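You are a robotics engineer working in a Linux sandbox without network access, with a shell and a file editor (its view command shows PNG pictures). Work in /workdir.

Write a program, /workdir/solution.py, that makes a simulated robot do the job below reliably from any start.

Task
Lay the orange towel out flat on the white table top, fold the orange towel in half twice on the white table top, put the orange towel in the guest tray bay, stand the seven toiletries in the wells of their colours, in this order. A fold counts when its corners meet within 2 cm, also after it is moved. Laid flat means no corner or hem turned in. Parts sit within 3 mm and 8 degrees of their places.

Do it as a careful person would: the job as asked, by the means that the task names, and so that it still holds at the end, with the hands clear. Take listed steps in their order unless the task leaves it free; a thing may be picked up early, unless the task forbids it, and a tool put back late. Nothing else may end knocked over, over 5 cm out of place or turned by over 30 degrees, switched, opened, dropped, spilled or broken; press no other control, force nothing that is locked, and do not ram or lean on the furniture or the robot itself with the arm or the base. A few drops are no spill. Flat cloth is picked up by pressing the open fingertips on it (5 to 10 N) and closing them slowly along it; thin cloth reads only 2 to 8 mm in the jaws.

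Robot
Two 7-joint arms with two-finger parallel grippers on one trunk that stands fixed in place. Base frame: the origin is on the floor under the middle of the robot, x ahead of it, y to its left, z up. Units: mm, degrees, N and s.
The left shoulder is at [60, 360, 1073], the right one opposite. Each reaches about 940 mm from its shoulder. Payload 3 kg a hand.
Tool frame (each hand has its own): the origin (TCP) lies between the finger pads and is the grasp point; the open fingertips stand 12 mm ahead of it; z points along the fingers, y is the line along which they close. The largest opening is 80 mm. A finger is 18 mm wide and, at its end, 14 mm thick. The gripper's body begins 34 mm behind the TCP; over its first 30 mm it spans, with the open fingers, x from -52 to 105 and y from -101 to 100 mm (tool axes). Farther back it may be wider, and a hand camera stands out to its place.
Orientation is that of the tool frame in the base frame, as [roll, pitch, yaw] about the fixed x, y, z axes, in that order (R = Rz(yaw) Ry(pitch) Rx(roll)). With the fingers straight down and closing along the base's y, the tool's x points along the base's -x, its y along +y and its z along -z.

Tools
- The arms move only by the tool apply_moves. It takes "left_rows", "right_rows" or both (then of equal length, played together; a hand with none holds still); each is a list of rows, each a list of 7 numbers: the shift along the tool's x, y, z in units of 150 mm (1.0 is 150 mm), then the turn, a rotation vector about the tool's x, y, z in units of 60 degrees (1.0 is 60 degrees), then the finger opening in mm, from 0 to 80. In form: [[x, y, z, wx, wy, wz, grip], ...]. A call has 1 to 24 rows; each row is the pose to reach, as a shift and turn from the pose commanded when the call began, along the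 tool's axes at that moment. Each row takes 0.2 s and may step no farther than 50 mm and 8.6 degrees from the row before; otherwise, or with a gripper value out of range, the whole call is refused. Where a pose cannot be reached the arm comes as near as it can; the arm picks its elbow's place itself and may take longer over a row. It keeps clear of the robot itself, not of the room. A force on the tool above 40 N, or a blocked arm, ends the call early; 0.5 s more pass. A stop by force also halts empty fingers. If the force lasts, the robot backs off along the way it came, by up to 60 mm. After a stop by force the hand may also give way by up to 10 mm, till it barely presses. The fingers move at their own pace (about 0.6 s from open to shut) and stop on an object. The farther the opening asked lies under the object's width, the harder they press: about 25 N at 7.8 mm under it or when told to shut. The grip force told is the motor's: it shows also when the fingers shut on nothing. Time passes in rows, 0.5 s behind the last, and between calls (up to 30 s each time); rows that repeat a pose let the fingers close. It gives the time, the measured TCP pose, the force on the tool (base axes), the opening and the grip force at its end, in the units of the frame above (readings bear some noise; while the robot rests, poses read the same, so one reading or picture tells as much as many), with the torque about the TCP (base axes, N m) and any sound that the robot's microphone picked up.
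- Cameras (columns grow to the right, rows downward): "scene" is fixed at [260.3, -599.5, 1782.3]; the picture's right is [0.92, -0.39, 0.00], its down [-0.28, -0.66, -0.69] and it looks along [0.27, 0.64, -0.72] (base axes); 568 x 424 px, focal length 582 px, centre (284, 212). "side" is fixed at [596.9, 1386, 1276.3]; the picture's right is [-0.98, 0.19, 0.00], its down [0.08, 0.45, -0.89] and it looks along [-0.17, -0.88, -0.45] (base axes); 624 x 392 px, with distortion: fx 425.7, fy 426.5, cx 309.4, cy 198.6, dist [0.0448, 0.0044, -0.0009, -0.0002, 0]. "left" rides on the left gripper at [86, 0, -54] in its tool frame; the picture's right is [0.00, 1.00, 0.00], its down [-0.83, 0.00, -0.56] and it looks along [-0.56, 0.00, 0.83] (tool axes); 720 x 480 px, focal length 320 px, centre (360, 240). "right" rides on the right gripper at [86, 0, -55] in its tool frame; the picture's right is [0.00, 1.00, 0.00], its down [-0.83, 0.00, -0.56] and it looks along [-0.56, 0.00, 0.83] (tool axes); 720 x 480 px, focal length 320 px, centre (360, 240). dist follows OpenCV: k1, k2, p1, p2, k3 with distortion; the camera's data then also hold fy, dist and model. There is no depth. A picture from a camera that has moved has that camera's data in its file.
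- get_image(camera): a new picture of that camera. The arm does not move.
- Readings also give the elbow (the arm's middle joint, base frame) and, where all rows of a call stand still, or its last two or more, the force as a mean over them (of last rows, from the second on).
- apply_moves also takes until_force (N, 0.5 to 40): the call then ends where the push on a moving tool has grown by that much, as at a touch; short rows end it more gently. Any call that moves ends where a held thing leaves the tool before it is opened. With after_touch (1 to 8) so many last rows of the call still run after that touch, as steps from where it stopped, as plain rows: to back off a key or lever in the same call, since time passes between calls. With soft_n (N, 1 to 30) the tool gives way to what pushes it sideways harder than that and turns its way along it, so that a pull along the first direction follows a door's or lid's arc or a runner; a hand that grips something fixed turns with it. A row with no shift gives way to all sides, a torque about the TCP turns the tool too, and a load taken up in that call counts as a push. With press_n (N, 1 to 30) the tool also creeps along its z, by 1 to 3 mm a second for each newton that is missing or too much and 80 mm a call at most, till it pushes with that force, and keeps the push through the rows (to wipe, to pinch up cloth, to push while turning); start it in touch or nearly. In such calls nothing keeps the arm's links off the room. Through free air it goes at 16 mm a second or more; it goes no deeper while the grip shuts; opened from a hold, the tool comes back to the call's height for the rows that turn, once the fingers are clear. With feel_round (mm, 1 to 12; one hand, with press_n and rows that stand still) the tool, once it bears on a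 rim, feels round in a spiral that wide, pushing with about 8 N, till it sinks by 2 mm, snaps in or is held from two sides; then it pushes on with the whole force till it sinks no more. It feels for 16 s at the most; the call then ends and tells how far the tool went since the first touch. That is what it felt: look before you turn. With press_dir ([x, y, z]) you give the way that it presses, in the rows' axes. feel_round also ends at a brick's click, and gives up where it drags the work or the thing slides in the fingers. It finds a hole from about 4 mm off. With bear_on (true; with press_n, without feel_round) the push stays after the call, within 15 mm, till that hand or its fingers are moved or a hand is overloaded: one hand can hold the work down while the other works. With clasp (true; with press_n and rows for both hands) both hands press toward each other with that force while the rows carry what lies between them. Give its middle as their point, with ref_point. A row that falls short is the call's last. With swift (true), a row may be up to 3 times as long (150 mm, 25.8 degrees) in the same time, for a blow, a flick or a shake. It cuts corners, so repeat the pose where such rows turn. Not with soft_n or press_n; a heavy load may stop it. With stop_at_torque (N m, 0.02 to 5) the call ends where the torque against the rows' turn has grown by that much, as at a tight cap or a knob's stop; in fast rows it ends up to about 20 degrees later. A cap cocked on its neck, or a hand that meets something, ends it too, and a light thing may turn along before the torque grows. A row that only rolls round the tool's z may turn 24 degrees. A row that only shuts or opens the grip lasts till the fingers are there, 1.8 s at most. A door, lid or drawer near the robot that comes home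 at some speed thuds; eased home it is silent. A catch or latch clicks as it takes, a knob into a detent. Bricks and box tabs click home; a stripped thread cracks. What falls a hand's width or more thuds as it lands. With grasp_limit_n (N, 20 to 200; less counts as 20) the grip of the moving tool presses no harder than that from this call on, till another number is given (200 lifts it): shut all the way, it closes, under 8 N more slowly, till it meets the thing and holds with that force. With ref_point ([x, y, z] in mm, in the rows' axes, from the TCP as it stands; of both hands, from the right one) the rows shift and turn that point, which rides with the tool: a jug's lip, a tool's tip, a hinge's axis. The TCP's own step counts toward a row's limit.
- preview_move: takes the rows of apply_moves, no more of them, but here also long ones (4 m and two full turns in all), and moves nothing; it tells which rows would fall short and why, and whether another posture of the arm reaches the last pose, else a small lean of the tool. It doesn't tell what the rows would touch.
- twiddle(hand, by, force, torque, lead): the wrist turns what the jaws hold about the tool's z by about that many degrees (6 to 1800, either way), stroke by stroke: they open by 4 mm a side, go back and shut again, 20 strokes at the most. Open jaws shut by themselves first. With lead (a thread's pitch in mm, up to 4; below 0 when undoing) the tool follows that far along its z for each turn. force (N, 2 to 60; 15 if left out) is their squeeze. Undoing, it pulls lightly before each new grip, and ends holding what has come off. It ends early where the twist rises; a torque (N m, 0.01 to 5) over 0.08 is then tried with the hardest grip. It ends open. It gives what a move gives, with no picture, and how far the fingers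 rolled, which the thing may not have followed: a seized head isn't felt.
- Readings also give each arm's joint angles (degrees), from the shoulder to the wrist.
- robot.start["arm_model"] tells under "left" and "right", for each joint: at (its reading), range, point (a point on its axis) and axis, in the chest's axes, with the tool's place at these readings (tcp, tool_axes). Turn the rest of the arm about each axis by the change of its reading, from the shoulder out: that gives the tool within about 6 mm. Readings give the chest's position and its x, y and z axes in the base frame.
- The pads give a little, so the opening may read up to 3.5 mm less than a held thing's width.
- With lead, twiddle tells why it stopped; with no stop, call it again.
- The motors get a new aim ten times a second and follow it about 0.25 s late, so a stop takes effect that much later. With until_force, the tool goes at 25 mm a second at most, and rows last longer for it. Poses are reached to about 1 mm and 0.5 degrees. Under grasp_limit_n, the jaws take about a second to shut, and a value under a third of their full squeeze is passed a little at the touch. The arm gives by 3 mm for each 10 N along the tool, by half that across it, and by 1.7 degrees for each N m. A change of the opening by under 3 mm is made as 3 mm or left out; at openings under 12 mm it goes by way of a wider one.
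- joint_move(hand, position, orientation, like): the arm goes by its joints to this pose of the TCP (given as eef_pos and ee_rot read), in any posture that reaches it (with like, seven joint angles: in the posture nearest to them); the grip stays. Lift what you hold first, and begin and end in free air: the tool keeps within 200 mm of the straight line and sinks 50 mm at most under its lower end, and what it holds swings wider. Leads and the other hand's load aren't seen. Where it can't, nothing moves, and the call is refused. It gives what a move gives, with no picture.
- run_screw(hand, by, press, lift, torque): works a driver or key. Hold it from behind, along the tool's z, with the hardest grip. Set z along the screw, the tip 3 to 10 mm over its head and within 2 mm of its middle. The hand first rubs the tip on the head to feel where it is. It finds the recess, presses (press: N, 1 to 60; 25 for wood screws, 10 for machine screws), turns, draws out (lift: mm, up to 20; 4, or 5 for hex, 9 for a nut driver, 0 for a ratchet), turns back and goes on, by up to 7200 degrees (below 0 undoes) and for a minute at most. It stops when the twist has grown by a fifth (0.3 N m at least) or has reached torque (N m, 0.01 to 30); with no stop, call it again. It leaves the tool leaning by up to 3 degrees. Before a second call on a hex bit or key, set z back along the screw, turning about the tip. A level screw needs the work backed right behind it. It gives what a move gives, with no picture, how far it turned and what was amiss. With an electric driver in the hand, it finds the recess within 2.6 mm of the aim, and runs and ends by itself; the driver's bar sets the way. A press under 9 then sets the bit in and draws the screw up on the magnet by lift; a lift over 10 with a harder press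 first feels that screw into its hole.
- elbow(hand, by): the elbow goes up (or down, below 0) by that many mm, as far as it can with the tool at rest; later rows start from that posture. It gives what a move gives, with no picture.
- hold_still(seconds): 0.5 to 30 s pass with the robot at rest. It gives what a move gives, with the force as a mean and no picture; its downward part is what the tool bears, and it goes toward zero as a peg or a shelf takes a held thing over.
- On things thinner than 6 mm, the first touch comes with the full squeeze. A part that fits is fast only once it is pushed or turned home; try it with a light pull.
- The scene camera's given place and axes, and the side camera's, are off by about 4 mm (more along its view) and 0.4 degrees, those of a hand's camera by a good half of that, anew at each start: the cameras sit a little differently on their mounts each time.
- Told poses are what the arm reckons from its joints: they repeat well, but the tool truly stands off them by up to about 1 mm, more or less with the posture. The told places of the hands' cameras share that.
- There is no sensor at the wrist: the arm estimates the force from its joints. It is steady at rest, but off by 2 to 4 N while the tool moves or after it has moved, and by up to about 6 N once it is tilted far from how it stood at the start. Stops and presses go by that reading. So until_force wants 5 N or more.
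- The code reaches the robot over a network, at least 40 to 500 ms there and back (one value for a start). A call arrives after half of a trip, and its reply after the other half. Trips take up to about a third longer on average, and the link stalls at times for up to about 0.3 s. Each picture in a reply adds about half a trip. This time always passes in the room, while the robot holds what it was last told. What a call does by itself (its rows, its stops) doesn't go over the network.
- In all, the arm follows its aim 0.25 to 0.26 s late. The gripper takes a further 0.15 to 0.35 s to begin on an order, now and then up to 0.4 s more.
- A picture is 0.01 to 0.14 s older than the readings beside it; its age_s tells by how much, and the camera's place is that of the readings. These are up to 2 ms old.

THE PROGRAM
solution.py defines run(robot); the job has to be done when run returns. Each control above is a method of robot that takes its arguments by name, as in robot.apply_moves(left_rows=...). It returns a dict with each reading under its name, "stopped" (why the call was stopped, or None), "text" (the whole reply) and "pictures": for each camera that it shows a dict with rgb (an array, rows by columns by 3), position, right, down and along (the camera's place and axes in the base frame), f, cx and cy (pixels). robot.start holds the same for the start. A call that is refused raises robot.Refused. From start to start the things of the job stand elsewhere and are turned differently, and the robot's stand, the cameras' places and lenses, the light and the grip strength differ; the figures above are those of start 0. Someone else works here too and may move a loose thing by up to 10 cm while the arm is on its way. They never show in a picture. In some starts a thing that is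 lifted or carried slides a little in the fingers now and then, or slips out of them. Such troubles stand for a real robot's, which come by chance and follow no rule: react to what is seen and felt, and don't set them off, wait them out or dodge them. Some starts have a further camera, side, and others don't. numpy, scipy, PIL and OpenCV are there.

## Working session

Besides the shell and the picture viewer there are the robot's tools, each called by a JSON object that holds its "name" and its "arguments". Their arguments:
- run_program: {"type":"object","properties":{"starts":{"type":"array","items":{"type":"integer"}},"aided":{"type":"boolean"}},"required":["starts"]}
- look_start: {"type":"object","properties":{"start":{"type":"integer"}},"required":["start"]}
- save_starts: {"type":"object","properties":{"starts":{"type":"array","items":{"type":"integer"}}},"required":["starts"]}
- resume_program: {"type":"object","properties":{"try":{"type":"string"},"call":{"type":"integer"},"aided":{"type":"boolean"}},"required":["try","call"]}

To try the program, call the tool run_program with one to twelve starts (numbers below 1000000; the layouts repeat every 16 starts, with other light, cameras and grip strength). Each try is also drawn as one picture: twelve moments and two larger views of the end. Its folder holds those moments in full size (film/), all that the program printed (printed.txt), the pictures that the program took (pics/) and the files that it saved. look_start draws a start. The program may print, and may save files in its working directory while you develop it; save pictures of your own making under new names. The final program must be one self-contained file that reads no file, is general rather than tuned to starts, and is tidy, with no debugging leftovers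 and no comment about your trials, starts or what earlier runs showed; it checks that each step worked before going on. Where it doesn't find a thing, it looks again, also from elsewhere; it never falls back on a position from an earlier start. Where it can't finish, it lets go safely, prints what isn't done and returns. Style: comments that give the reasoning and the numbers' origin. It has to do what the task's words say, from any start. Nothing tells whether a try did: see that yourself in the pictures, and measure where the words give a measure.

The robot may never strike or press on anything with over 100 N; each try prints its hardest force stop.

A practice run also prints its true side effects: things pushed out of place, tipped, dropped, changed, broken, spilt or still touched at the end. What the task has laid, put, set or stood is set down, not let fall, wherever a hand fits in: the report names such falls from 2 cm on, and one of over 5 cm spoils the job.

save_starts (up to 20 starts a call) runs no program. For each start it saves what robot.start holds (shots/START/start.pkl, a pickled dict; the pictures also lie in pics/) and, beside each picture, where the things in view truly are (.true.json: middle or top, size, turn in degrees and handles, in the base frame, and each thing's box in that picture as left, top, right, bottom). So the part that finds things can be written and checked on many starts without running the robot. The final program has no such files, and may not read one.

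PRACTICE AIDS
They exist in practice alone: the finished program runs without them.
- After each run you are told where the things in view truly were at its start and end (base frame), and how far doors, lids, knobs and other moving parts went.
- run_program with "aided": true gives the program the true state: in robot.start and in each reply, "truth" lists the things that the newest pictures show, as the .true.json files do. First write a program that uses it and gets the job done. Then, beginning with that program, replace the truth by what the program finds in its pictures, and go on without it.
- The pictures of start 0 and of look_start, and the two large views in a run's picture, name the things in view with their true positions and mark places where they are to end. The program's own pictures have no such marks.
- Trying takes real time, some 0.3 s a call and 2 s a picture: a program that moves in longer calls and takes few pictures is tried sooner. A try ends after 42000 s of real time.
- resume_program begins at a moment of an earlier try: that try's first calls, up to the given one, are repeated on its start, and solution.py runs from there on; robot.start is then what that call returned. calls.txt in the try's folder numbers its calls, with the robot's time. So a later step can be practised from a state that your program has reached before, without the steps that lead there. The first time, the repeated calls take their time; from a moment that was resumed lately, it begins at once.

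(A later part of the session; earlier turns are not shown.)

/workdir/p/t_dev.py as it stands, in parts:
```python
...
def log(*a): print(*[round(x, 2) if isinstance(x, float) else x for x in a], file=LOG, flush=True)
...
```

{"name": "run_program", "arguments": {"starts": [32,33,34,35,36,37,38,39,40,41,42,43], "aided": true}}

```text
start 32: the program ran to its end; ended at 593 s after 351 calls; force stops 0; side effects: gt shower gel is still touched; picture: runs/026_start32/film.png
truly, at the start (base frame, mm): orange towel middle [484.0, 465.0, 763.0], its own corners [[431.0, 429.0, 743.0], [515.0, 356.0, 743.0], [553.0, 605.0, 744.0], [407.0, 439.0, 764.0]], 25% lying open; white table top top [565.0, 340.0, 740.0], turned -90.0 degrees; guest tray bay top [440.0, 82.0, 746.0], turned -90.0 degrees; green shampoo miniature middle [745.0, 290.0, 782.0], turned -40.0 degrees; yellow conditioner miniature middle [667.0, 104.0, 782.0], turned -113.0 degrees; blue shower gel miniature middle [775.0, 357.0, 777.0], turned -121.0 degrees; pink body lotion miniature middle [739.0, -56.0, 777.0], turned 66.0 degrees; purple bath foam miniature middle [757.0, 182.0, 785.0], turned 69.0 degrees; white hand wash miniature middle [750.0, 8.0, 779.0], turned 64.0 degrees; red face cream pot middle [652.0, -20.0, 765.0], turned -83.0 degrees
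truly, at the end (base frame, mm): orange towel middle [484.0, 465.0, 763.0], its own corners [[431.0, 429.0, 743.0], [515.0, 356.0, 743.0], [553.0, 605.0, 744.0], [407.0, 439.0, 764.0]], 25% lying open; white table top top [565.0, 340.0, 740.0], turned -90.0 degrees; guest tray bay top [440.0, 82.0, 746.0], turned -90.0 degrees; green shampoo miniature middle [575.0, -69.0, 788.0], turned -80.0 degrees; yellow conditioner miniature middle [530.0, -67.0, 788.0], turned -114.0 degrees; blue shower gel miniature middle [496.0, -127.0, 886.0], turned -145.0 degrees; pink body lotion miniature middle [440.0, -67.0, 783.0], turned -14.0 degrees; purple bath foam miniature middle [394.0, -68.0, 790.0], turned 59.0 degrees; white hand wash miniature middle [362.0, -182.0, 754.0], turned 94.0 degrees; red face cream pot middle [309.0, -66.0, 779.0], turned -87.0 degrees; bamboo guest tray middle [440.0, 50.0, 753.0], turned -90.0 degrees
the white bottle did not go into its well
the white bottle is not where it was
the white bottle is not where it was
the white bottle is not where it was
the white bottle is not where it was
the white bottle is not where it was
the blue bottle did not go into its well
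the arm fell short of its aim
FAIL Trouble('the arm fell short of its aim')

start 33: the program ran to its end; ended at 236 s after 132 calls; force stops 0; side effects: none; picture: runs/026_start33/film.png
truly, at the start (base frame, mm): orange towel middle [577.0, 56.0, 762.0], its own corners [[526.0, 19.0, 743.0], [616.0, -50.0, 744.0], [628.0, 205.0, 744.0], [507.0, 12.0, 760.0]], 25% lying open; white table top top [665.0, -60.0, 740.0], turned -90.0 degrees; guest tray bay top [540.0, -318.0, 746.0], turned -90.0 degrees; green shampoo miniature middle [824.0, -285.0, 782.0], turned -127.0 degrees; yellow conditioner miniature middle [835.0, -74.0, 782.0], turned 84.0 degrees; blue shower gel miniature middle [728.0, -164.0, 777.0], turned 76.0 degrees; pink body lotion miniature middle [848.0, -455.0, 777.0], turned 170.0 degrees; purple bath foam miniature middle [841.0, -349.0, 785.0], turned -29.0 degrees; white hand wash miniature middle [888.0, -296.0, 779.0], turned -32.0 degrees; red face cream pot middle [749.0, -223.0, 765.0], turned 104.0 degrees; bamboo guest tray middle [540.0, -350.0, 753.0], turned -90.0 degrees; hand towel middle [932.0, -105.0, 965.0], its own corners [[937.0, -246.0, 828.0], [944.0, 35.0, 835.0], [924.0, 27.0, 853.0], [924.0, -244.0, 859.0]], 8% lying open
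truly, at the end (base frame, mm): orange towel middle [577.0, 56.0, 762.0], its own corners [[526.0, 19.0, 743.0], [616.0, -50.0, 744.0], [628.0, 205.0, 744.0], [507.0, 12.0, 760.0]], 25% lying open; white table top top [665.0, -60.0, 740.0], turned -90.0 degrees; guest tray bay top [540.0, -318.0, 746.0], turned -90.0 degrees; green shampoo miniature middle [676.0, -467.0, 788.0], turned -128.0 degrees; yellow conditioner miniature middle [835.0, -74.0, 782.0], turned 84.0 degrees; blue shower gel miniature middle [586.0, -469.0, 783.0], turned 106.0 degrees; pink body lotion miniature middle [540.0, -468.0, 783.0], turned -50.0 degrees; purple bath foam miniature middle [495.0, -467.0, 790.0], turned -99.0 degrees; white hand wash miniature middle [888.0, -296.0, 779.0], turned -32.0 degrees; red face cream pot middle [406.0, -468.0, 771.0], turned 103.0 degrees; bamboo guest tray middle [540.0, -350.0, 753.0], turned -90.0 degrees; folded pyjama top middle [587.0, 693.0, 771.0], turned -89.0 degrees; folded pyjama top middle [590.0, 698.0, 750.0], turned -91.0 degrees
the white bottle is not where it was
the white bottle is not where it was
the white bottle is not where it was
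the white bottle is not where it was
the white bottle is not where it was
the white bottle is not where it was
the white bottle is not where it was
the white bottle is not where it was

start 34: the program ran to its end; ended at 212 s after 140 calls; force stops 0; side effects: none; picture: runs/026_start34/film.png
truly, at the start (base frame, mm): orange towel middle [484.0, 142.0, 763.0], its own corners [[437.0, 98.0, 743.0], [525.0, 34.0, 745.0], [534.0, 290.0, 744.0], [413.0, 103.0, 769.0]], 25% lying open; white table top top [565.0, 40.0, 740.0], turned -90.0 degrees; guest tray bay top [440.0, -218.0, 746.0], turned -90.0 degrees; green shampoo miniature middle [712.0, 6.0, 782.0], turned -133.0 degrees; yellow conditioner miniature middle [801.0, -186.0, 782.0], turned 49.0 degrees; blue shower gel miniature middle [690.0, -220.0, 777.0], turned 156.0 degrees; pink body lotion miniature middle [605.0, -490.0, 777.0], turned 99.0 degrees; purple bath foam miniature middle [830.0, -397.0, 785.0], turned -3.0 degrees; white hand wash miniature middle [547.0, -37.0, 779.0], turned -98.0 degrees; red face cream pot middle [719.0, -88.0, 765.0], turned -110.0 degrees; hand towel middle [832.0, -6.0, 965.0], its own corners [[837.0, -146.0, 828.0], [844.0, 135.0, 835.0], [824.0, 127.0, 853.0], [824.0, -144.0, 859.0]], 8% lying open
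truly, at the end (base frame, mm): orange towel middle [484.0, 142.0, 763.0], its own corners [[437.0, 98.0, 743.0], [525.0, 34.0, 745.0], [534.0, 290.0, 744.0], [413.0, 103.0, 769.0]], 25% lying open; guest tray bay top [440.0, -218.0, 746.0], turned -90.0 degrees; green shampoo miniature middle [512.0, -266.0, 760.0], turned 56.0 degrees; yellow conditioner miniature middle [801.0, -186.0, 782.0], turned 49.0 degrees; blue shower gel miniature middle [486.0, -367.0, 783.0], turned 115.0 degrees; pink body lotion miniature middle [440.0, -368.0, 783.0], turned 99.0 degrees; purple bath foam miniature middle [830.0, -397.0, 785.0], turned -3.0 degrees; white hand wash miniature middle [351.0, -367.0, 785.0], turned -99.0 degrees; red face cream pot middle [325.0, -28.0, 765.0], turned -111.0 degrees; bamboo guest tray middle [440.0, -250.0, 753.0], turned -90.0 degrees
a bottle slipped out of the fingers
the arm fell short of its aim
the arm fell short of its aim
the arm fell short of its aim
the arm fell short of its aim
the arm fell short of its aim
the arm fell short of its aim
the arm fell short of its aim

start 35: the program ran to its end; ended at 362 s after 244 calls; force stops 0; side effects: none; picture: runs/026_start35/film.png
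truly, at the start (base frame, mm): orange towel middle [516.0, 138.0, 760.0], its own corners [[472.0, 92.0, 743.0], [566.0, 33.0, 743.0], [570.0, 287.0, 744.0], [370.0, 145.0, 743.0]], 28% lying open; white table top top [665.0, -60.0, 740.0], turned -90.0 degrees; guest tray bay top [540.0, -318.0, 746.0], turned -90.0 degrees; green shampoo miniature middle [726.0, -159.0, 782.0], turned -86.0 degrees; yellow conditioner miniature middle [851.0, -419.0, 782.0], turned 165.0 degrees; blue shower gel miniature middle [804.0, -509.0, 777.0], turned 176.0 degrees; pink body lotion miniature middle [779.0, -266.0, 777.0], turned 24.0 degrees; purple bath foam miniature middle [597.0, -134.0, 785.0], turned -25.0 degrees; white hand wash miniature middle [806.0, 4.0, 779.0], turned 126.0 degrees; red face cream pot middle [760.0, -107.0, 765.0], turned -13.0 degrees; hand towel middle [932.0, -105.0, 965.0], its own corners [[937.0, -246.0, 828.0], [944.0, 35.0, 835.0], [924.0, 27.0, 853.0], [924.0, -244.0, 859.0]], 8% lying open
truly, at the end (base frame, mm): orange towel middle [516.0, 138.0, 760.0], its own corners [[472.0, 92.0, 743.0], [566.0, 33.0, 743.0], [570.0, 287.0, 744.0], [370.0, 145.0, 743.0]], 28% lying open; white table top top [665.0, -60.0, 740.0], turned -90.0 degrees; guest tray bay top [540.0, -318.0, 746.0], turned -90.0 degrees; green shampoo miniature middle [675.0, -468.0, 788.0], turned -106.0 degrees; yellow conditioner miniature middle [630.0, -468.0, 788.0], turned 131.0 degrees; blue shower gel miniature middle [586.0, -467.0, 783.0], turned 127.0 degrees; pink body lotion miniature middle [541.0, -468.0, 783.0], turned 24.0 degrees; purple bath foam miniature middle [496.0, -467.0, 790.0], turned -26.0 degrees; white hand wash miniature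 middle [806.0, 4.0, 779.0], turned 126.0 degrees; red face cream pot middle [410.0, -467.0, 777.0], turned -49.0 degrees; bamboo guest tray middle [540.0, -350.0, 753.0], turned -90.0 degrees; folded pyjama top middle [587.0, 693.0, 771.0], turned -89.0 degrees; folded pyjama top middle [590.0, 698.0, 750.0], turned -91.0 degrees
a bottle slipped out of the fingers
the yellow bottle did not go into its well
the white bottle is not where it was
the white bottle is not where it was
the white bottle is not where it was
the white bottle is not where it was
the white bottle is not where it was
the white bottle is not where it was

start 36: the program ran to its end; ended at 369 s after 255 calls; force stops 0; side effects: gt face cream is still touched; picture: runs/026_start36/film.png
truly, at the start (base frame, mm): orange towel middle [546.0, 115.0, 761.0], its own corners [[492.0, 69.0, 743.0], [594.0, 17.0, 743.0], [601.0, 267.0, 744.0], [427.0, 85.0, 743.0]], 27% lying open; white table top top [615.0, -10.0, 740.0], turned -90.0 degrees; guest tray bay top [490.0, -268.0, 746.0], turned -90.0 degrees; green shampoo miniature middle [695.0, -14.0, 782.0], turned -179.0 degrees; yellow conditioner miniature middle [671.0, -111.0, 782.0], turned 55.0 degrees; blue shower gel miniature middle [787.0, -310.0, 777.0], turned 160.0 degrees; pink body lotion miniature middle [589.0, -523.0, 777.0], turned 6.0 degrees; purple bath foam miniature middle [720.0, 46.0, 785.0], turned 2.0 degrees; white hand wash miniature middle [787.0, 59.0, 779.0], turned -153.0 degrees; red face cream pot middle [775.0, -203.0, 765.0], turned -80.0 degrees; bamboo guest tray middle [490.0, -300.0, 753.0], turned -90.0 degrees; hand towel middle [882.0, -56.0, 965.0], its own corners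 [[887.0, -196.0, 828.0], [894.0, 85.0, 835.0], [874.0, 77.0, 853.0], [874.0, -194.0, 859.0]], 8% lying open
truly, at the end (base frame, mm): orange towel middle [546.0, 115.0, 761.0], its own corners [[492.0, 69.0, 743.0], [594.0, 17.0, 743.0], [601.0, 267.0, 744.0], [427.0, 85.0, 743.0]], 27% lying open; white table top top [615.0, -10.0, 740.0], turned -90.0 degrees; guest tray bay top [490.0, -268.0, 746.0], turned -90.0 degrees; green shampoo miniature middle [626.0, -418.0, 788.0], turned 142.0 degrees; yellow conditioner miniature middle [581.0, -419.0, 788.0], turned -5.0 degrees; blue shower gel miniature middle [536.0, -418.0, 783.0], turned 160.0 degrees; pink body lotion miniature middle [490.0, -417.0, 783.0], turned 6.0 degrees; purple bath foam miniature middle [446.0, -417.0, 790.0], turned -18.0 degrees; white hand wash miniature middle [787.0, 59.0, 779.0], turned -153.0 degrees; red face cream pot middle [522.0, -416.0, 959.0], turned -81.0 degrees; bamboo guest tray middle [490.0, -300.0, 753.0], turned -90.0 degrees; folded pyjama top middle [537.0, 743.0, 771.0], turned -89.0 degrees; folded pyjama top middle [540.0, 748.0, 750.0], turned -91.0 degrees
the yellow bottle keeps moving
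the yellow bottle keeps moving
the yellow bottle keeps moving
the yellow bottle keeps moving
the yellow bottle keeps moving
the red bottle did not go into its well
the tray is not where it was
the tray is not where it was

start 37: the program ran to its end; ended at 256 s after 164 calls; force stops 1, the hardest at 40 N; side effects: gt bath foam on the floor; pressed on towel rail with the arm or base; picture: runs/026_start37/film.png
truly, at the start (base frame, mm): orange towel middle [497.0, 103.0, 764.0], its own corners [[428.0, 78.0, 743.0], [514.0, -4.0, 743.0], [567.0, 233.0, 743.0], [391.0, 95.0, 743.0]], 24% lying open; white table top top [565.0, 40.0, 740.0], turned -90.0 degrees; guest tray bay top [440.0, -218.0, 746.0], turned -90.0 degrees; green shampoo miniature middle [753.0, -338.0, 782.0], turned -30.0 degrees; yellow conditioner miniature middle [803.0, -104.0, 782.0], turned -153.0 degrees; blue shower gel miniature middle [732.0, 40.0, 777.0], turned 66.0 degrees; pink body lotion miniature middle [702.0, -224.0, 777.0], turned -154.0 degrees; purple bath foam miniature middle [773.0, -182.0, 785.0], turned -51.0 degrees; white hand wash miniature middle [596.0, -59.0, 779.0], turned -47.0 degrees; red face cream pot middle [818.0, -257.0, 765.0], turned 159.0 degrees; bamboo guest tray middle [440.0, -250.0, 753.0], turned -90.0 degrees; hand towel middle [832.0, -6.0, 965.0], its own corners [[837.0, -146.0, 828.0], [844.0, 134.0, 835.0], [824.0, 126.0, 853.0], [824.0, -144.0, 859.0]], 8% lying open
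truly, at the end (base frame, mm): orange towel middle [497.0, 103.0, 764.0], its own corners [[428.0, 78.0, 743.0], [514.0, -4.0, 743.0], [567.0, 233.0, 743.0], [391.0, 95.0, 743.0]], 24% lying open; white table top top [565.0, 40.0, 740.0], turned -90.0 degrees; guest tray bay top [440.0, -218.0, 746.0], turned -90.0 degrees; green shampoo miniature middle [576.0, -369.0, 788.0], turned -49.0 degrees; yellow conditioner miniature middle [803.0, -104.0, 782.0], turned -153.0 degrees; blue shower gel miniature middle [486.0, -368.0, 783.0], turned 24.0 degrees; pink body lotion miniature middle [441.0, -368.0, 783.0], turned -174.0 degrees; purple bath foam miniature middle [312.0, -886.0, 13.0], turned -178.0 degrees; white hand wash miniature middle [349.0, -368.0, 785.0], turned -47.0 degrees; red face cream pot middle [842.0, -328.0, 757.0], turned -155.0 degrees; bamboo guest tray middle [440.0, -250.0, 753.0], turned -90.0 degrees; folded pyjama top middle [487.0, 793.0, 771.0], turned -89.0 degrees; folded pyjama top middle [490.0, 797.0, 750.0], turned -91.0 degrees
the white bottle is not where it was
the tray is not where it was
a bottle slipped out of the fingers
the fingers missed the red bottle
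the arm was stopped: stopped in row 4 (right hand): the arm was blocked (hand on something outside); the commanded pose is now the measured one
the arm was stopped: stopped in row 3 (right hand): the arm was blocked; the commanded pose is now the measured one
the arm was stopped: stopped in row 3 (right hand): the arm was blocked; the commanded pose is now the measured one
the arm was stopped: stopped in row 2 (right hand): the arm was blocked (hand on something outside); the commanded pose is now the measured one

start 38: the program ran to its end; ended at 226 s after 131 calls; force stops 0; side effects: none; picture: runs/026_start38/film.png
truly, at the start (base frame, mm): orange towel middle [567.0, 155.0, 758.0], its own corners [[503.0, 119.0, 743.0], [579.0, 35.0, 743.0], [664.0, 288.0, 744.0], [428.0, 244.0, 744.0]], 32% lying open; white table top top [665.0, -60.0, 740.0], turned -90.0 degrees; guest tray bay top [540.0, -318.0, 746.0], turned -90.0 degrees; green shampoo miniature middle [929.0, -421.0, 782.0], turned -33.0 degrees; yellow conditioner miniature middle [826.0, -351.0, 782.0], turned 142.0 degrees; blue shower gel miniature middle [820.0, -219.0, 777.0], turned -80.0 degrees; pink body lotion miniature middle [745.0, -366.0, 777.0], turned 168.0 degrees; purple bath foam miniature middle [738.0, -484.0, 785.0], turned -38.0 degrees; white hand wash miniature middle [706.0, -134.0, 779.0], turned -15.0 degrees; red face cream pot middle [831.0, -423.0, 765.0], turned 140.0 degrees; bamboo guest tray middle [540.0, -350.0, 753.0], turned -90.0 degrees
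truly, at the end (base frame, mm): orange towel middle [567.0, 155.0, 758.0], its own corners [[503.0, 119.0, 743.0], [579.0, 35.0, 743.0], [664.0, 288.0, 744.0], [428.0, 244.0, 744.0]], 32% lying open; white table top top [665.0, -60.0, 740.0], turned -90.0 degrees; guest tray bay top [540.0, -318.0, 746.0], turned -90.0 degrees; green shampoo miniature middle [676.0, -467.0, 788.0], turned -93.0 degrees; yellow conditioner miniature middle [631.0, -468.0, 788.0], turned 162.0 degrees; blue shower gel miniature middle [586.0, -467.0, 783.0], turned -120.0 degrees; pink body lotion miniature middle [539.0, -468.0, 783.0], turned -162.0 degrees; purple bath foam miniature middle [494.0, -468.0, 790.0], turned -38.0 degrees; white hand wash miniature middle [450.0, -468.0, 785.0], turned -55.0 degrees; red face cream pot middle [406.0, -468.0, 771.0], turned 130.0 degrees; bamboo guest tray middle [540.0, -350.0, 753.0], turned -90.0 degrees; folded pyjama top middle [587.0, 693.0, 771.0], turned -89.0 degrees; folded pyjama top middle [590.0, 698.0, 750.0], turned -91.0 degrees
the white bottle is not where it was

start 39: the program ran to its end; ended at 273 s after 173 calls; force stops 1, the hardest at 40 N; side effects: none; picture: runs/026_start39/film.png
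truly, at the start (base frame, mm): orange towel middle [614.0, 132.0, 762.0], its own corners [[567.0, 91.0, 743.0], [654.0, 28.0, 746.0], [674.0, 274.0, 744.0], [499.0, 113.0, 747.0]], 25% lying open; white table top top [665.0, 40.0, 740.0], turned -90.0 degrees; guest tray bay top [540.0, -218.0, 746.0], turned -90.0 degrees; green shampoo miniature middle [776.0, -479.0, 782.0], turned 21.0 degrees; yellow conditioner miniature middle [830.0, -80.0, 782.0], turned -157.0 degrees; blue shower gel miniature middle [708.0, -464.0, 777.0], turned -96.0 degrees; pink body lotion miniature middle [887.0, -230.0, 777.0], turned -93.0 degrees; purple bath foam miniature middle [627.0, -34.0, 785.0], turned -129.0 degrees; white hand wash miniature middle [833.0, -169.0, 779.0], turned 66.0 degrees; red face cream pot middle [844.0, -293.0, 765.0], turned 17.0 degrees; bamboo guest tray middle [540.0, -250.0, 753.0], turned -90.0 degrees; hand towel middle [932.0, -5.0, 965.0], its own corners [[937.0, -146.0, 828.0], [944.0, 135.0, 835.0], [924.0, 127.0, 853.0], [924.0, -144.0, 859.0]], 8% lying open
truly, at the end (base frame, mm): orange towel middle [614.0, 132.0, 762.0], its own corners [[567.0, 91.0, 743.0], [654.0, 28.0, 746.0], [674.0, 274.0, 744.0], [499.0, 113.0, 747.0]], 25% lying open; white table top top [665.0, 40.0, 740.0], turned -90.0 degrees; guest tray bay top [540.0, -218.0, 746.0], turned -90.0 degrees; green shampoo miniature middle [675.0, -368.0, 788.0], turned 21.0 degrees; yellow conditioner miniature middle [630.0, -368.0, 788.0], turned 164.0 degrees; blue shower gel miniature middle [586.0, -368.0, 783.0], turned -76.0 degrees; pink body lotion miniature middle [540.0, -368.0, 783.0], turned -143.0 degrees; purple bath foam miniature middle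 [495.0, -368.0, 790.0], turned -130.0 degrees; white hand wash miniature middle [449.0, -367.0, 785.0], turned 26.0 degrees; red face cream pot middle [406.0, -368.0, 771.0], turned 106.0 degrees; bamboo guest tray middle [540.0, -250.0, 753.0], turned -90.0 degrees; folded pyjama top middle [587.0, 793.0, 771.0], turned -89.0 degrees; folded pyjama top middle [590.0, 798.0, 750.0], turned -91.0 degrees
the white bottle is not where it was
the white bottle is not where it was
the tray is not where it was

start 40: the program ran to its end; ended at 387 s after 263 calls; force stops 0; side effects: none; picture: runs/026_start40/film.png
truly, at the start (base frame, mm): orange towel middle [489.0, 142.0, 761.0], its own corners [[402.0, 111.0, 743.0], [507.0, 34.0, 743.0], [617.0, 247.0, 743.0], [377.0, 255.0, 744.0]], 28% lying open; white table top top [615.0, -60.0, 740.0], turned -90.0 degrees; guest tray bay top [490.0, -318.0, 746.0], turned -90.0 degrees; green shampoo miniature middle [695.0, -290.0, 782.0], turned 138.0 degrees; yellow conditioner miniature middle [801.0, -334.0, 782.0], turned -166.0 degrees; blue shower gel miniature middle [737.0, -470.0, 777.0], turned 0.0 degrees; pink body lotion miniature middle [712.0, -64.0, 777.0], turned 33.0 degrees; purple bath foam miniature middle [696.0, -402.0, 785.0], turned 43.0 degrees; white hand wash miniature middle [754.0, 17.0, 779.0], turned -45.0 degrees; red face cream pot middle [862.0, -495.0, 765.0], turned 133.0 degrees
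truly, at the end (base frame, mm): orange towel middle [489.0, 142.0, 761.0], its own corners [[402.0, 111.0, 743.0], [507.0, 34.0, 743.0], [617.0, 247.0, 743.0], [377.0, 255.0, 744.0]], 28% lying open; white table top top [615.0, -60.0, 740.0], turned -90.0 degrees; guest tray bay top [490.0, -318.0, 746.0], turned -90.0 degrees; green shampoo miniature middle [626.0, -468.0, 788.0], turned 137.0 degrees; yellow conditioner miniature middle [581.0, -469.0, 788.0], turned 153.0 degrees; blue shower gel miniature middle [535.0, -468.0, 783.0], turned 30.0 degrees; pink body lotion miniature middle [489.0, -467.0, 783.0], turned -7.0 degrees; purple bath foam miniature middle [446.0, -468.0, 790.0], turned 43.0 degrees; white hand wash miniature middle [399.0, -467.0, 785.0], turned -5.0 degrees; red face cream pot middle [356.0, -468.0, 771.0], turned 170.0 degrees; bamboo guest tray middle [490.0, -350.0, 753.0], turned -90.0 degrees; folded pyjama top middle [537.0, 693.0, 771.0], turned -89.0 degrees; folded pyjama top middle [540.0, 698.0, 750.0], turned -91.0 degrees
the red bottle did not go into its well
the tray is not where it was
the tray is not where it was
the white bottle is not where it was
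the white bottle is not where it was
the white bottle is not where it was
the white bottle is not where it was

start 41: the program ran to its end; ended at 593 s after 340 calls; force stops 0; side effects: none; picture: runs/026_start41/film.png
truly, at the start (base frame, mm): orange towel middle [511.0, 182.0, 760.0], its own corners [[444.0, 150.0, 743.0], [528.0, 68.0, 743.0], [594.0, 318.0, 744.0], [397.0, 205.0, 769.0]], 28% lying open; white table top top [615.0, -10.0, 740.0], turned -90.0 degrees; guest tray bay top [490.0, -268.0, 746.0], turned -90.0 degrees; green shampoo miniature middle [718.0, -147.0, 782.0], turned 12.0 degrees; yellow conditioner miniature middle [623.0, -101.0, 782.0], turned 28.0 degrees; blue shower gel miniature middle [706.0, -87.0, 777.0], turned 73.0 degrees; pink body lotion miniature middle [783.0, -281.0, 777.0], turned -7.0 degrees; purple bath foam miniature middle [753.0, -488.0, 785.0], turned 145.0 degrees; white hand wash miniature middle [695.0, -252.0, 779.0], turned -70.0 degrees; red face cream pot middle [791.0, -223.0, 765.0], turned 129.0 degrees
truly, at the end (base frame, mm): orange towel middle [511.0, 182.0, 760.0], its own corners [[444.0, 150.0, 743.0], [528.0, 68.0, 743.0], [594.0, 318.0, 744.0], [397.0, 205.0, 769.0]], 28% lying open; white table top top [615.0, -10.0, 740.0], turned -90.0 degrees; guest tray bay top [490.0, -268.0, 746.0], turned -90.0 degrees; green shampoo miniature middle [626.0, -417.0, 788.0], turned 2.0 degrees; yellow conditioner miniature middle [580.0, -417.0, 788.0], turned 27.0 degrees; blue shower gel miniature middle [712.0, -75.0, 756.0], turned 159.0 degrees; pink body lotion miniature middle [490.0, -418.0, 783.0], turned 52.0 degrees; purple bath foam miniature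 middle [444.0, -419.0, 790.0], turned 145.0 degrees; white hand wash miniature middle [400.0, -418.0, 785.0], turned -69.0 degrees; red face cream pot middle [765.0, -229.0, 765.0], turned 129.0 degrees; bamboo guest tray middle [490.0, -300.0, 753.0], turned -90.0 degrees; folded pyjama top middle [537.0, 743.0, 771.0], turned -89.0 degrees; folded pyjama top middle [540.0, 748.0, 750.0], turned -91.0 degrees
a bottle slipped out of the fingers
the blue bottle is not where it was
the blue bottle is not where it was
the blue bottle is not where it was
no bottle can be grasped
no bottle can be grasped
the blue bottle is not where it was
no bottle can be grasped

start 42: the program ran to its end; ended at 752 s after 525 calls; force stops 0; side effects: none; picture: runs/026_start42/film.png
truly, at the start (base frame, mm): orange towel middle [689.0, 71.0, 762.0], its own corners [[625.0, 48.0, 743.0], [682.0, -41.0, 744.0], [805.0, 195.0, 744.0], [581.0, 98.0, 763.0]], 27% lying open; white table top top [715.0, -60.0, 740.0], turned -90.0 degrees; guest tray bay top [590.0, -318.0, 746.0], turned -90.0 degrees; green shampoo miniature middle [793.0, -366.0, 782.0], turned -135.0 degrees; yellow conditioner miniature middle [883.0, -309.0, 782.0], turned 124.0 degrees; blue shower gel miniature middle [889.0, -125.0, 777.0], turned 74.0 degrees; pink body lotion miniature middle [838.0, -205.0, 777.0], turned -99.0 degrees; purple bath foam miniature middle [856.0, -439.0, 785.0], turned -33.0 degrees; white hand wash miniature middle [716.0, -174.0, 779.0], turned -153.0 degrees; red face cream pot middle [788.0, -57.0, 765.0], turned 176.0 degrees
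truly, at the end (base frame, mm): orange towel middle [689.0, 71.0, 762.0], its own corners [[625.0, 48.0, 743.0], [682.0, -41.0, 744.0], [805.0, 195.0, 744.0], [581.0, 98.0, 763.0]], 27% lying open; white table top top [715.0, -60.0, 740.0], turned -90.0 degrees; guest tray bay top [590.0, -318.0, 746.0], turned -90.0 degrees; green shampoo miniature middle [725.0, -467.0, 788.0], turned -135.0 degrees; yellow conditioner miniature middle [680.0, -469.0, 788.0], turned 44.0 degrees; blue shower gel miniature middle [636.0, -467.0, 783.0], turned 24.0 degrees; pink body lotion miniature middle [590.0, -467.0, 783.0], turned -129.0 degrees; purple bath foam miniature middle [544.0, -468.0, 790.0], turned 29.0 degrees; white hand wash miniature middle [502.0, -468.0, 785.0], turned -153.0 degrees; red face cream pot middle [502.0, -573.0, 757.0], turned 104.0 degrees; bamboo guest tray middle [590.0, -350.0, 753.0], turned -90.0 degrees; folded pyjama top middle [637.0, 693.0, 771.0], turned -89.0 degrees; folded pyjama top middle [640.0, 698.0, 750.0], turned -91.0 degrees
the red bottle did not go into its well
the red bottle did not go into its well
the red bottle did not go into its well
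a bottle slipped out of the fingers
the fingers missed the red bottle
the tray is not where it was
no bottle can be grasped
no bottle can be grasped

start 43: the program ran to its end; ended at 298 s after 222 calls; force stops 0; side effects: none; picture: runs/026_start43/film.png
truly, at the start (base frame, mm): orange towel middle [479.0, 156.0, 759.0], its own corners [[443.0, 102.0, 743.0], [538.0, 50.0, 747.0], [512.0, 309.0, 744.0], [312.0, 180.0, 744.0]], 33% lying open; white table top top [615.0, -60.0, 740.0], turned -90.0 degrees; guest tray bay top [490.0, -318.0, 746.0], turned -90.0 degrees; green shampoo miniature middle [599.0, -561.0, 782.0], turned 118.0 degrees; yellow conditioner miniature middle [744.0, -356.0, 782.0], turned 34.0 degrees; blue shower gel miniature middle [877.0, -425.0, 777.0], turned 70.0 degrees; pink body lotion miniature middle [846.0, -256.0, 777.0], turned -168.0 degrees; purple bath foam miniature middle [680.0, -150.0, 785.0], turned -50.0 degrees; white hand wash miniature middle [732.0, 16.0, 779.0], turned -22.0 degrees; red face cream pot middle [699.0, -80.0, 765.0], turned 75.0 degrees; bamboo guest tray middle [490.0, -350.0, 753.0], turned -90.0 degrees
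truly, at the end (base frame, mm): orange towel middle [479.0, 156.0, 759.0], its own corners [[443.0, 102.0, 743.0], [538.0, 50.0, 747.0], [512.0, 309.0, 744.0], [312.0, 180.0, 744.0]], 33% lying open; white table top top [615.0, -60.0, 740.0], turned -90.0 degrees; guest tray bay top [490.0, -318.0, 746.0], turned -90.0 degrees; green shampoo miniature middle [626.0, -467.0, 788.0], turned 108.0 degrees; yellow conditioner miniature middle [581.0, -467.0, 788.0], turned 34.0 degrees; blue shower gel miniature middle [536.0, -468.0, 783.0], turned 70.0 degrees; pink body lotion miniature middle [846.0, -256.0, 777.0], turned -168.0 degrees; purple bath foam miniature middle [444.0, -467.0, 790.0], turned -49.0 degrees; white hand wash miniature middle [400.0, -467.0, 785.0], turned 17.0 degrees; red face cream pot middle [355.0, -469.0, 771.0], turned 75.0 degrees; bamboo guest tray middle [490.0, -350.0, 753.0], turned -90.0 degrees; folded pyjama top middle [537.0, 693.0, 771.0], turned -89.0 degrees; folded pyjama top middle [540.0, 697.0, 750.0], turned -91.0 degrees
the white bottle is not where it was
the tray is not where it was
the blue bottle did not go into its well
no bottle can be grasped
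no bottle can be grasped
no bottle can be grasped
no bottle can be grasped
no bottle can be grasped
```

```bash
cd /workdir && for s in 34 35 41 42 37; do echo == $s; grep -n -B7 -A4 "slipped" runs/026_start$s/log.txt | cut -c1-230; done
```

```text
== 34
96-choice ('green', 'right', 0)
97-[52] apply 4s t=74.8  R [715.8   8.9 859.1] [-180.   -0.  180.] F [1.3 0.2 1. ] gap 80.1 [  8  57  32  71 -31  61  44] 
98-[53] get_i 1s t=None {'camera': 'right'} 
99-[54] apply 2s t=77.2  R [714.3   6.9 798.6] [-180.   -0. -180.] F [ 0.3  0.2 -0.1] gap 48.0 [  9  62  30  70 -32  57  43] 
100-[55] apply 2s t=78.9  R [714.4   6.8 798.8] [-180.   -0.  180.] F [ 0.7 -0.9  1.1] gap 27.6 [  9  62  30  70 -32  56  44] 
101-[56] apply 4s t=82.2  R [ 584.5 -329.3  909.3] [-180.    0. -180.] F [ 0.9 -0.4  0.4] gap 0.0 [-38  14  42 132 -15  39  14] row 14 (right hand): the held thing left the tool
102-     TRUTH green shampoo miniature [522.0, -251.0, 760.0] 90
103:TROUBLE a bottle slipped out of the fingers
104-[57] apply 1s t=83.6  R [ 540.  -388.2 1017.5] [ 180.    1. -180.] F [ 0.3  0.3 -0.1] gap 0.0 [-44 -10  40 136   9  51 -10] 
105-     TRUTH green shampoo miniature [512.0, -266.0, 760.0] 90
106-[58] get_i 1s t=None {'camera': 'right'} 
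107-[59] apply 2s t=86.0  R [ 540.2 -167.9 1017.2] [ 180.    1. -180.] F [ 0.8 -0.3 -0.2] gap 0.0 [-33  -3  54 130   3  52  19] 
== 35
143-[79] apply 2s t=138.4  R [ 588.2 -467.5  893.6] [180.  -0. 140.] F [ 1.   1.1 -1. ] gap 42.0 [-31  15  19 130  -8  37  34] 
144-choice ('yellow', 'right', 12)
145-[80] apply 3s t=142.2  R [ 854.4 -426.4  860.1] [-180.   12.  180.] F [ 1.3  0.5 -1.4] gap 80.0 [-18  56  20  70 -21  46   5] 
146-[81] get_i 1s t=None {'camera': 'right'} 
147-[82] apply 2s t=144.7  R [ 854.8 -419.1  800.7] [-180.   12.  180.] F [0.9 1.7 1.2] gap 48.0 [-17  62  18  68 -22  41   6] 
148-[83] apply 2s t=146.5  R [ 854.9 -419.2  800.4] [-180.   12.  180.] F [0.8 1.8 1.8] gap 27.9 [-17  62  18  68 -22  41   6] 
149-[84] apply 1s t=147.9  R [ 850.  -417.9  908.6] [-180.   12.  180.] F [ 2.7  1.3 -1. ] gap 0.0 [-20  51  22  72 -21  49   6] row 4 (right hand): the held thing left the tool
150:TROUBLE a bottle slipped out of the fingers
151-[85] apply 2s t=150.0  R [ 635.7 -490.5 1017.5] [-180.    1.  180.] F [ 1.  -0.5 -1.1] gap 0.0 [-39  11  27 114  -6  55  -9] 
152-[86] get_i 1s t=None {'camera': 'right'} 
153-[87] apply 2s t=152.7  R [ 635.3 -271.  1016.9] [-180.    1.  180.] F [1.8 1.6 0.7] gap 0.0 [-27  11  38 116  -8  55  14] 
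154-[88] get_i 1s t=None {'camera': 'right'} 
== 41
178-[92] apply 3s t=149.1  R [707.5 -86.7 860.2] [ 180.    0. -180.] F [-1.   1.9 -0.8] gap 80.0 [ -4  47  33  88 -30  54  39] 
179-[93] get_i 1s t=None {'camera': 'right'} 
180-[94] apply 2s t=152.0  R [710.5 -89.2 797.9] [ 180.    0. -180.] F [-0.3  1.4  1.5] gap 52.0 [ -2  53  30  86 -32  49  40] 
181-[95] apply 2s t=154.0  R [710.4 -89.2 798.1] [ 180.    0. -180.] F [-0.4  1.4  1.5] gap 30.8 [ -2  53  30  86 -32  49  40] 
182-     TRUTH blue shower gel miniature [706.0, -89.0, 777.0] 0
183-[96] apply 3s t=156.5  R [ 658.9 -183.5  909.7] [ 180.    0. -180.] F [-0.2  0.7  0.5] gap 0.0 [-18  30  37 110 -24  48  32] row 7 (right hand): the held thing left the tool
184-     TRUTH blue shower gel miniature [712.0, -75.0, 756.0] 90
185:TROUBLE a bottle slipped out of the fingers
186-[97] apply 2s t=159.1  R [ 585.8 -439.  1016.9] [180.   1. 180.] F [-1.   0.4  0.5] gap 0.0 [-43   0  35 127   0  52  -8] 
187-[98] get_i 1s t=None {'camera': 'right'} 
188-[99] apply 2s t=162.2  R [ 586.3 -219.1 1016.9] [180.   1. 180.] F [-0.6  0.8  1.5] gap 0.0 [-29   3  44 124  -3  53  18] 
189-[100] get_i 1s t=None {'camera': 'right'} 
== 42
460-[230] get_i 1s t=None {'camera': 'right'} 
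461-   foot [-5.7  1.7] 0.47 well [ 454.5 -467.7] [ 1.1 -0. ] 0.81
462-[231] apply 2s t=307.2  R [ 462.7 -470.   813.9] [180.  12. 180.] F [ 1.1 -0.8 -1. ] gap 32.3 [-18  13  10 156  41   0 -49] 
463-     TRUTH red face cream pot [463.0, -470.0, 795.0] 3
464-TROUBLE the red bottle did not go into its well
465-[232] apply 3s t=309.6  R [ 445.5 -582.2  906. ] [-180.   12. -180.] F [ 0.2 -0.4  0.2] gap 0.0 [-12  -3 -18 154  16  18 -44] row 9 (right hand): the held thing left the tool
466-     TRUTH red face cream pot [498.0, -562.0, 757.0] 90
467:TROUBLE a bottle slipped out of the fingers
468-[233] apply 1s t=311.8  R [ 646.9 -491.4 1017. ] [-180.    1.  180.] F [-0.1  0.8 -0.7] gap 0.0 [ -4  12  -9 112   2  56 -14] 
469-[234] get_i 1s t=None {'camera': 'right'} 
470-[235] apply 2s t=315.2  R [ 646.3 -271.8 1016.5] [-180.    1.  180.] F [-0.1  0.8 -0.2] gap 0.0 [  9  10   0 114   0  55   9] 
471-[236] get_i 1s t=None {'camera': 'right'} 
== 37
238-[129] apply 3s t=198.1  R [ 395.3 -368.6  845.4] [-180.   12.  -40.] F [-1.7 -0.7  1.8] gap 24.6 [  -6   -2    3  161   14   32 -156] 
239-     TRUTH purple bath foam miniature [396.0, -369.0, 824.0] 1
240-[130] get_i 1s t=None {'camera': 'right'} 
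241-   foot [ 4.3 -4.6] 0.74 well [ 396.4 -369.3] [0.4 0. ] 0.45
242-TROUBLE the tray is not where it was
243-[131] apply 5s t=202.2  R [ 389.2 -466.5  911. ] [-178.    7. -132.] F [-0.1 -0.7 -1.7] gap 0.0 [-26 -19   8 168  18  27 -80] row 16 (right hand): the held thing left the tool
244-     TRUTH purple bath foam miniature [341.0, -603.0, 722.0] 167
245:TROUBLE a bottle slipped out of the fingers
246-[132] apply 2s t=204.5  R [ 538.  -386.7 1016.6] [-180.    1. -180.] F [-0.6 -0.9  0.5] gap 0.0 [-32  -9  28 137   6  51  -8] 
247-     TRUTH purple bath foam miniature [312.0, -886.0, 13.0] 90
248-[133] get_i 1s t=None {'camera': 'right'} 
249-[134] apply 2s t=207.0  R [ 537.7 -166.5 1016.4] [-180.    1. -180.] F [-0.9 -1.2 -0.7] gap 0.0 [-20  -3  42 130   2  52  20] 
```

```bash
cd /workdir && python3 - <<'EOF'
import re,glob
for f in sorted(glob.glob('runs/026_*/log.txt')):
    print(f.split('_')[1][:7], end=': ')
    for l in open(f):
        if l.startswith('choice'): print('|', l[7:].strip().replace("'",'').replace('right','R').replace('left','L').replace(' ',''), end=' ')
        elif l.startswith('   short'): print(round(float(l.split()[1])), end=' ')
        elif l.startswith('TROUBLE'): print('!'+''.join(w[0] for w in l.split()[1:8]), end=' ')
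    print()
EOF
echo; grep -n -A22 "choice ('red'" runs/026_start32/log.txt | cut -c1-200 | head -50
```

```text
start32: | (yellow,L,0) 18 20 20 0 | (red,R,0) 20 19 18 18 17 16 14 12 | (pink,R,0) -1 | (white,L,12) 20 19 22 20 21 22 19 18 18 18 17 19 !twbdngi | (white,R,0) !twbinwi | (white,R,0) !twbinwi | (white,R,0) !twbinwi | (purple,L,22) -1 | (green,L,0) -1 | (white,R,12) !twbinwi | (white,R,12) !twbinwi | (blue,L,22) 21 20 20 20 20 20 20 20 19 20 20 20 !tbbdngi !tafsoia 
start33: | (blue,R,0) 0 | (red,R,0) 0 | (purple,R,0) 0 | (green,R,0) 1 | (pink,R,12) -1 | (white,R,22) !twbinwi | (white,R,22) !twbinwi | (white,R,22) !twbinwi | (white,R,22) !twbinwi | (white,R,22) !twbinwi | (white,R,22) !twbinwi | (white,R,22) !twbinwi | (white,R,22) !twbinwi 
start34: | (pink,R,0) 0 | (blue,R,0) 19 19 19 18 -1 | (green,R,0) !absootf | (white,L,0) 4 | (red,L,12) !tafsoia !tafsoia !tafsoia !tafsoia !tafsoia !tafsoia !tafsoia 
start35: | (pink,R,0) 0 | (purple,R,0) 0 | (green,R,0) 0 | (red,R,0) 21 10 | (blue,R,0) 19 -1 | (yellow,R,12) !absootf | (yellow,R,12) 20 20 20 20 20 20 20 19 20 19 20 20 !tybdngi | (yellow,R,0) 20 19 20 18 18 20 20 18 19 0 | (white,R,22) !twbinwi | (white,R,22) !twbinwi | (white,R,22) !twbinwi | (white,R,22) !twbinwi | (white,R,22) !twbinwi | (white,R,22) !twbinwi 
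start36: | (blue,R,0) 0 | (pink,R,0) -1 | (yellow,R,0) !tybkm | (yellow,R,0) !tybkm | (yellow,R,0) !tybkm | (yellow,R,0) !tybkm | (yellow,R,0) !tybkm | (yellow,R,0) 21 1 | (purple,R,0) 17 -3 | (green,R,0) 20 20 20 0 | (red,R,12) 19 19 19 19 19 18 18 18 18 18 18 17 !trbdngi | (red,R,-15) 20 !ttinwiw | (red,R,-15) 20 !ttinwiw 
start37: | (pink,R,0) 0 | (blue,R,0) 22 21 22 22 21 21 22 20 20 1 | (green,R,12) 20 20 21 20 1 | (white,R,30) !twbinwi | (white,L,0) 0 | (purple,R,12) !ttinwiw !absootf | None !tfmtrb !tawssir !tawssir !tawssir !tawssir 
start38: | (yellow,R,0) 0 | (pink,R,0) -1 | (purple,R,0) -1 | (red,R,0) -1 | (blue,R,0) 21 1 | (white,R,12) !twbinwi | (white,R,12) 0 | None | (green,R,0) 19 19 20 0 
start39: | (green,R,0) 0 | (blue,R,0) 0 | (white,R,0) !twbinwi | (purple,R,0) 0 | (red,R,0) 19 20 20 0 | (yellow,R,12) 22 22 22 21 22 22 22 22 2 | (white,R,12) !twbinwi | (white,R,12) 0 | (pink,R,22) !ttinwiw | (pink,R,0) 0 
start40: | (purple,R,0) 0 | (green,R,0) -1 | (blue,R,0) 19 19 19 18 0 | (yellow,R,12) 20 0 | (pink,R,0) -2 | (red,R,22) 19 19 19 19 19 19 19 18 18 18 18 18 !trbdngi | (red,R,-15) 20 20 19 !ttinwiw | (red,R,-15) 24 !ttinwiw | (red,R,-15) 19 0 | (white,R,12) !twbinwi | (white,R,12) !twbinwi | (white,R,12) !twbinwi | (white,R,12) !twbinwi | (white,R,12) 22 2 
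start41: | (purple,R,0) -1 | (yellow,R,0) 19 20 20 19 20 19 20 20 0 | (green,R,0) 18 19 19 0 | (blue,R,0) !absootf | (blue,R,0) !tbbinwi | (white,R,0) 0 | (pink,R,-15) 0 | (blue,R,0) !tbbinwi | None | (blue,R,0) !tbbinwi | None !nbcbg | None !nbcbg | (blue,R,0) !tbbinwi | None !nbcbg 
start42: | (green,R,0) 0 | (white,R,0) 22 3 | (pink,R,12) -1 | (red,R,12) 20 20 20 20 20 19 19 19 19 19 19 19 !trbdngi | (red,R,12) 20 20 20 19 19 19 19 19 19 18 18 19 !trbdngi | (red,R,12) 20 20 20 20 20 20 20 20 20 19 19 19 !trbdngi !absootf | (red,R,12) !tfmtrb | (purple,R,12) 19 18 20 19 19 18 20 20 20 0 | (yellow,R,22) -2 | None | (blue,R,22) !ttinwiw | (blue,R,0) 20 19 20 19 19 19 20 20 0 | None !nbcbg | None !nbcbg 
start43: | (yellow,R,0) 18 20 19 -1 | (purple,R,0) 0 | (green,R,0) 19 18 20 0 | (red,R,-15) -1 | (white,R,12) !twbinwi | (white,R,12) 16 !ttinwiw | (white,R,12) 0 | (blue,R,22) 20 20 20 19 19 20 19 19 19 18 19 19 !tbbdngi | (blue,R,0) 0 | None !nbcbg | None !nbcbg | None !nbcbg | None !nbcbg | None !nbcbg 

71:choice ('red', 'right', 0)
72-[42] apply 4s t=64.0  L [ 338.   680.  1021.4] [-180.    0. -180.] F [-0.8  2.4 -2.1] gap 79.6 [-32 -18 -16 146  -6  52 -44] 
73-[43] apply 4s t=69.0  R [654.2 -23.8 859.9] [-180.    0.  170.] F [-0.6 -0.1  0.9] gap 80.0 [ 18  39  13  96 -12  47  46] 
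74-[44] get_i 1s t=None {'camera': 'right'} 
75-[45] apply 2s t=71.9  R [653.3 -22.  784.2] [-180.    0.  170.] F [-0.3  0.5 -0.3] gap 54.0 [ 20  47  11  94 -13  40  47] 
76-[46] apply 2s t=73.8  R [653.4 -21.9 783.8] [-180.    0.  170.] F [-0.3  0.5 -0.3] gap 32.8 [ 20  47  11  94 -13  40  47] 
77-[47] apply 5s t=77.5  R [305.  -69.2 888.4] [-180.    0. -180.] F [-0.5 -0.9 -0.7] gap 32.8 [ 24  -8  28 160   8  28  44] 
78-     TRUTH red face cream pot [304.0, -69.0, 870.0] 0
79-[48] get_i 1s t=None {'camera': 'right'} 
80-   foot [-0.1  0.3] 0.6 well [302.7 -67.7] [-2.4  1.3] 0.88
81-[49] apply 3s t=80.0  R [303.4 -67.7 822.9] [-180.    0. -180.] F [-0.3  0.1  0.5] gap 32.8 [ 22   6  26 159 -11  15  58] 
82-     TRUTH red face cream pot [302.0, -68.0, 804.0] 0
83-[50] get_i 1s t=None {'camera': 'right'} 
84-   foot [ 2.5 -0.6] 0.9 well [302.4 -67.8] [-0.3 -0.2] 0.84
85-[51] apply 2s t=81.7  R [300.5 -67.6 823.1] [-180.    0. -180.] F [ 0.   0.1 -0.1] gap 32.8 [ 22   6  26 160 -11  15  58] 
86-     TRUTH red face cream pot [299.0, -68.0, 804.0] 0
87-[52] apply 2s t=83.3 {'until_force': 5} R [300.7 -67.4 809.6] [-180.    0. -180.] F [-0.5 -0.2 -0.5] gap 32.8 [ 24   9  23 159 -17  13  63] row 4 (right hand): the force on the tool changed by as m
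88-     TRUTH red face cream pot [299.0, -67.0, 791.0] 3
89-   short 19.6
90-[53] get_i 1s t=None {'camera': 'right'} 
91-   foot [ 2.4 -0.6] 0.9 well [302.9 -67.8] [0.5 0.1] 0.61
92-[54] apply 2s t=84.7  R [300.1 -67.7 814.7] [-180.    0. -180.] F [ 0.6  0.2 -0.9] gap 32.8 [ 23   8  24 159 -15  14  61] 
93-     TRUTH red face cream pot [298.0, -68.0, 796.0] 3
```

```bash
cd /workdir && grep -n -B3 -A3 "fell short" runs/026_start34/log.txt | cut -c1-400 | head -14; grep -n -B26 "fell short" runs/026_start34/log.txt | cut -c1-600 | head -30
```

```text
195-left joints allow a turn about the tool's z of: [300.0, -20.0]
196-chest position: [-0.0, 0.0, 1073.0]
197-chest axes: [[1.0, -0.0001, 0.0], [0.0001, 1.0, 0.0], [0.0, 0.0, 1.0]]
198:TROUBLE the arm fell short of its aim
199-[119] apply 5s t=189.8  L [329.9 -28.3 801.7] [-180.   12.  180.] F [-1.6  0.1  1.9] gap 32.4 [-18  52  69 138 -89  54 116] 
200-     TRUTH red face cream pot [325.0, -28.0, 781.0] 1
201-[120] apply 2s t=191.4 {'until_force': 5} L [329.8 -29.3 785.6] [-180.   12.  180.] F [-0.6 -2.   0.5] gap 32.4 [-16  54  66 137 -92  54 117] row 5 (left hand): the force on the tool changed by as much as was asked
--
224-left joints allow a turn about the tool's z of: [0.0, -60.0]
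225-chest position: [-0.0, 0.0, 1073.0]
226-chest axes: [[1.0, 0.0002, -0.0001], [-0.0002, 1.0, 0.0], [0.0001, 0.0, 1.0]]
227:TROUBLE the arm fell short of its aim
228-[124] apply 1s t=198.8  R [ 539.5 -388.4 1017.5] [180.   1. 180.] F [ 0.5 -0.5  0.5] gap 0.0 [-111   24  110  135  -27   56   17] 
229-[125] get_i 1s t=None {'camera': 'right'} 
172-[115] get_i 1s t=None {'camera': 'left'} 
173-[116] apply 2s t=179.4  L [724.  -87.3 785.2] [ 180.   12. -180.] F [ 0.2 -1.   1.8] gap 54.3 [ 22  67  21  60 -35  48  52] 
174-[117] apply 2s t=181.3  L [723.8 -87.4 785.2] [ 180.   12. -180.] F [ 0.1 -0.9  2. ] gap 32.4 [ 22  67  21  60 -35  48  52] 
175-[118] apply 7s t=186.1  L [ 323.1 -355.7  909.9] [ 180.   12. -180.] F [ 0.9 -2.2  0.5] gap 32.4 [ 36  68  65  69 -72  79  99] 
176-     TRUTH red face cream pot [318.0, -355.0, 889.0] 1
177-time: 186.1
178-left_eef_pos: [323.1, -355.7, 909.9]
179-left_ee_rot: [179.9, 12.0, -179.7]
180-left_ft_force: [0.9, -2.2, 0.5]
181-left_torque: [0.2, 0.04, 0.16]
182-left_finger_gap: 32.4
183-left_gripper_force: 38.2
184-left_joint angles: [36.0, 67.6, 65.0, 68.7, -71.5, 78.6, 99.0]
185-left_elbow: [263.1, 119.8, 1160.8]
186-left hand out of reach, approached as far as the arm can: row 16 (row 16: the arm would meet the other arm; short by 21.0 mm and 0.0 degrees)
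187-right_eef_pos: [584.8, -478.3, 979.7]
188-right_ee_rot: [179.8, -4.4, 179.8]
189-right_ft_force: [1.3, -0.7, 0.9]
190-right_torque: [-0.05, 0.14, 0.02]
191-right_finger_gap: 0.0
192-right_gripper_force: 29.4
193-right_joint angles: [-84.5, 25.3, 76.5, 122.0, -29.3, 60.0, 8.4]
194-right_elbow: [154.1, -504.0, 1350.0]
195-left joints allow a turn about the tool's z of: [300.0, -20.0]
196-chest position: [-0.0, 0.0, 1073.0]
197-chest axes: [[1.0, -0.0001, 0.0], [0.0001, 1.0, 0.0], [0.0, 0.0, 1.0]]
198:TROUBLE the arm fell short of its aim
--
201-[120] apply 2s t=191.4 {'until_force': 5} L [329.8 -29.3 785.6] [-180.   12.  180.] F [-0.6 -2.   0.5] gap 32.4 [-16  54  66 137 -92  54 117] row 5 (left hand): the force on the tool changed by as much as was asked
202-     TRUTH red face cream pot [325.0, -29.0, 765.0] 0
```

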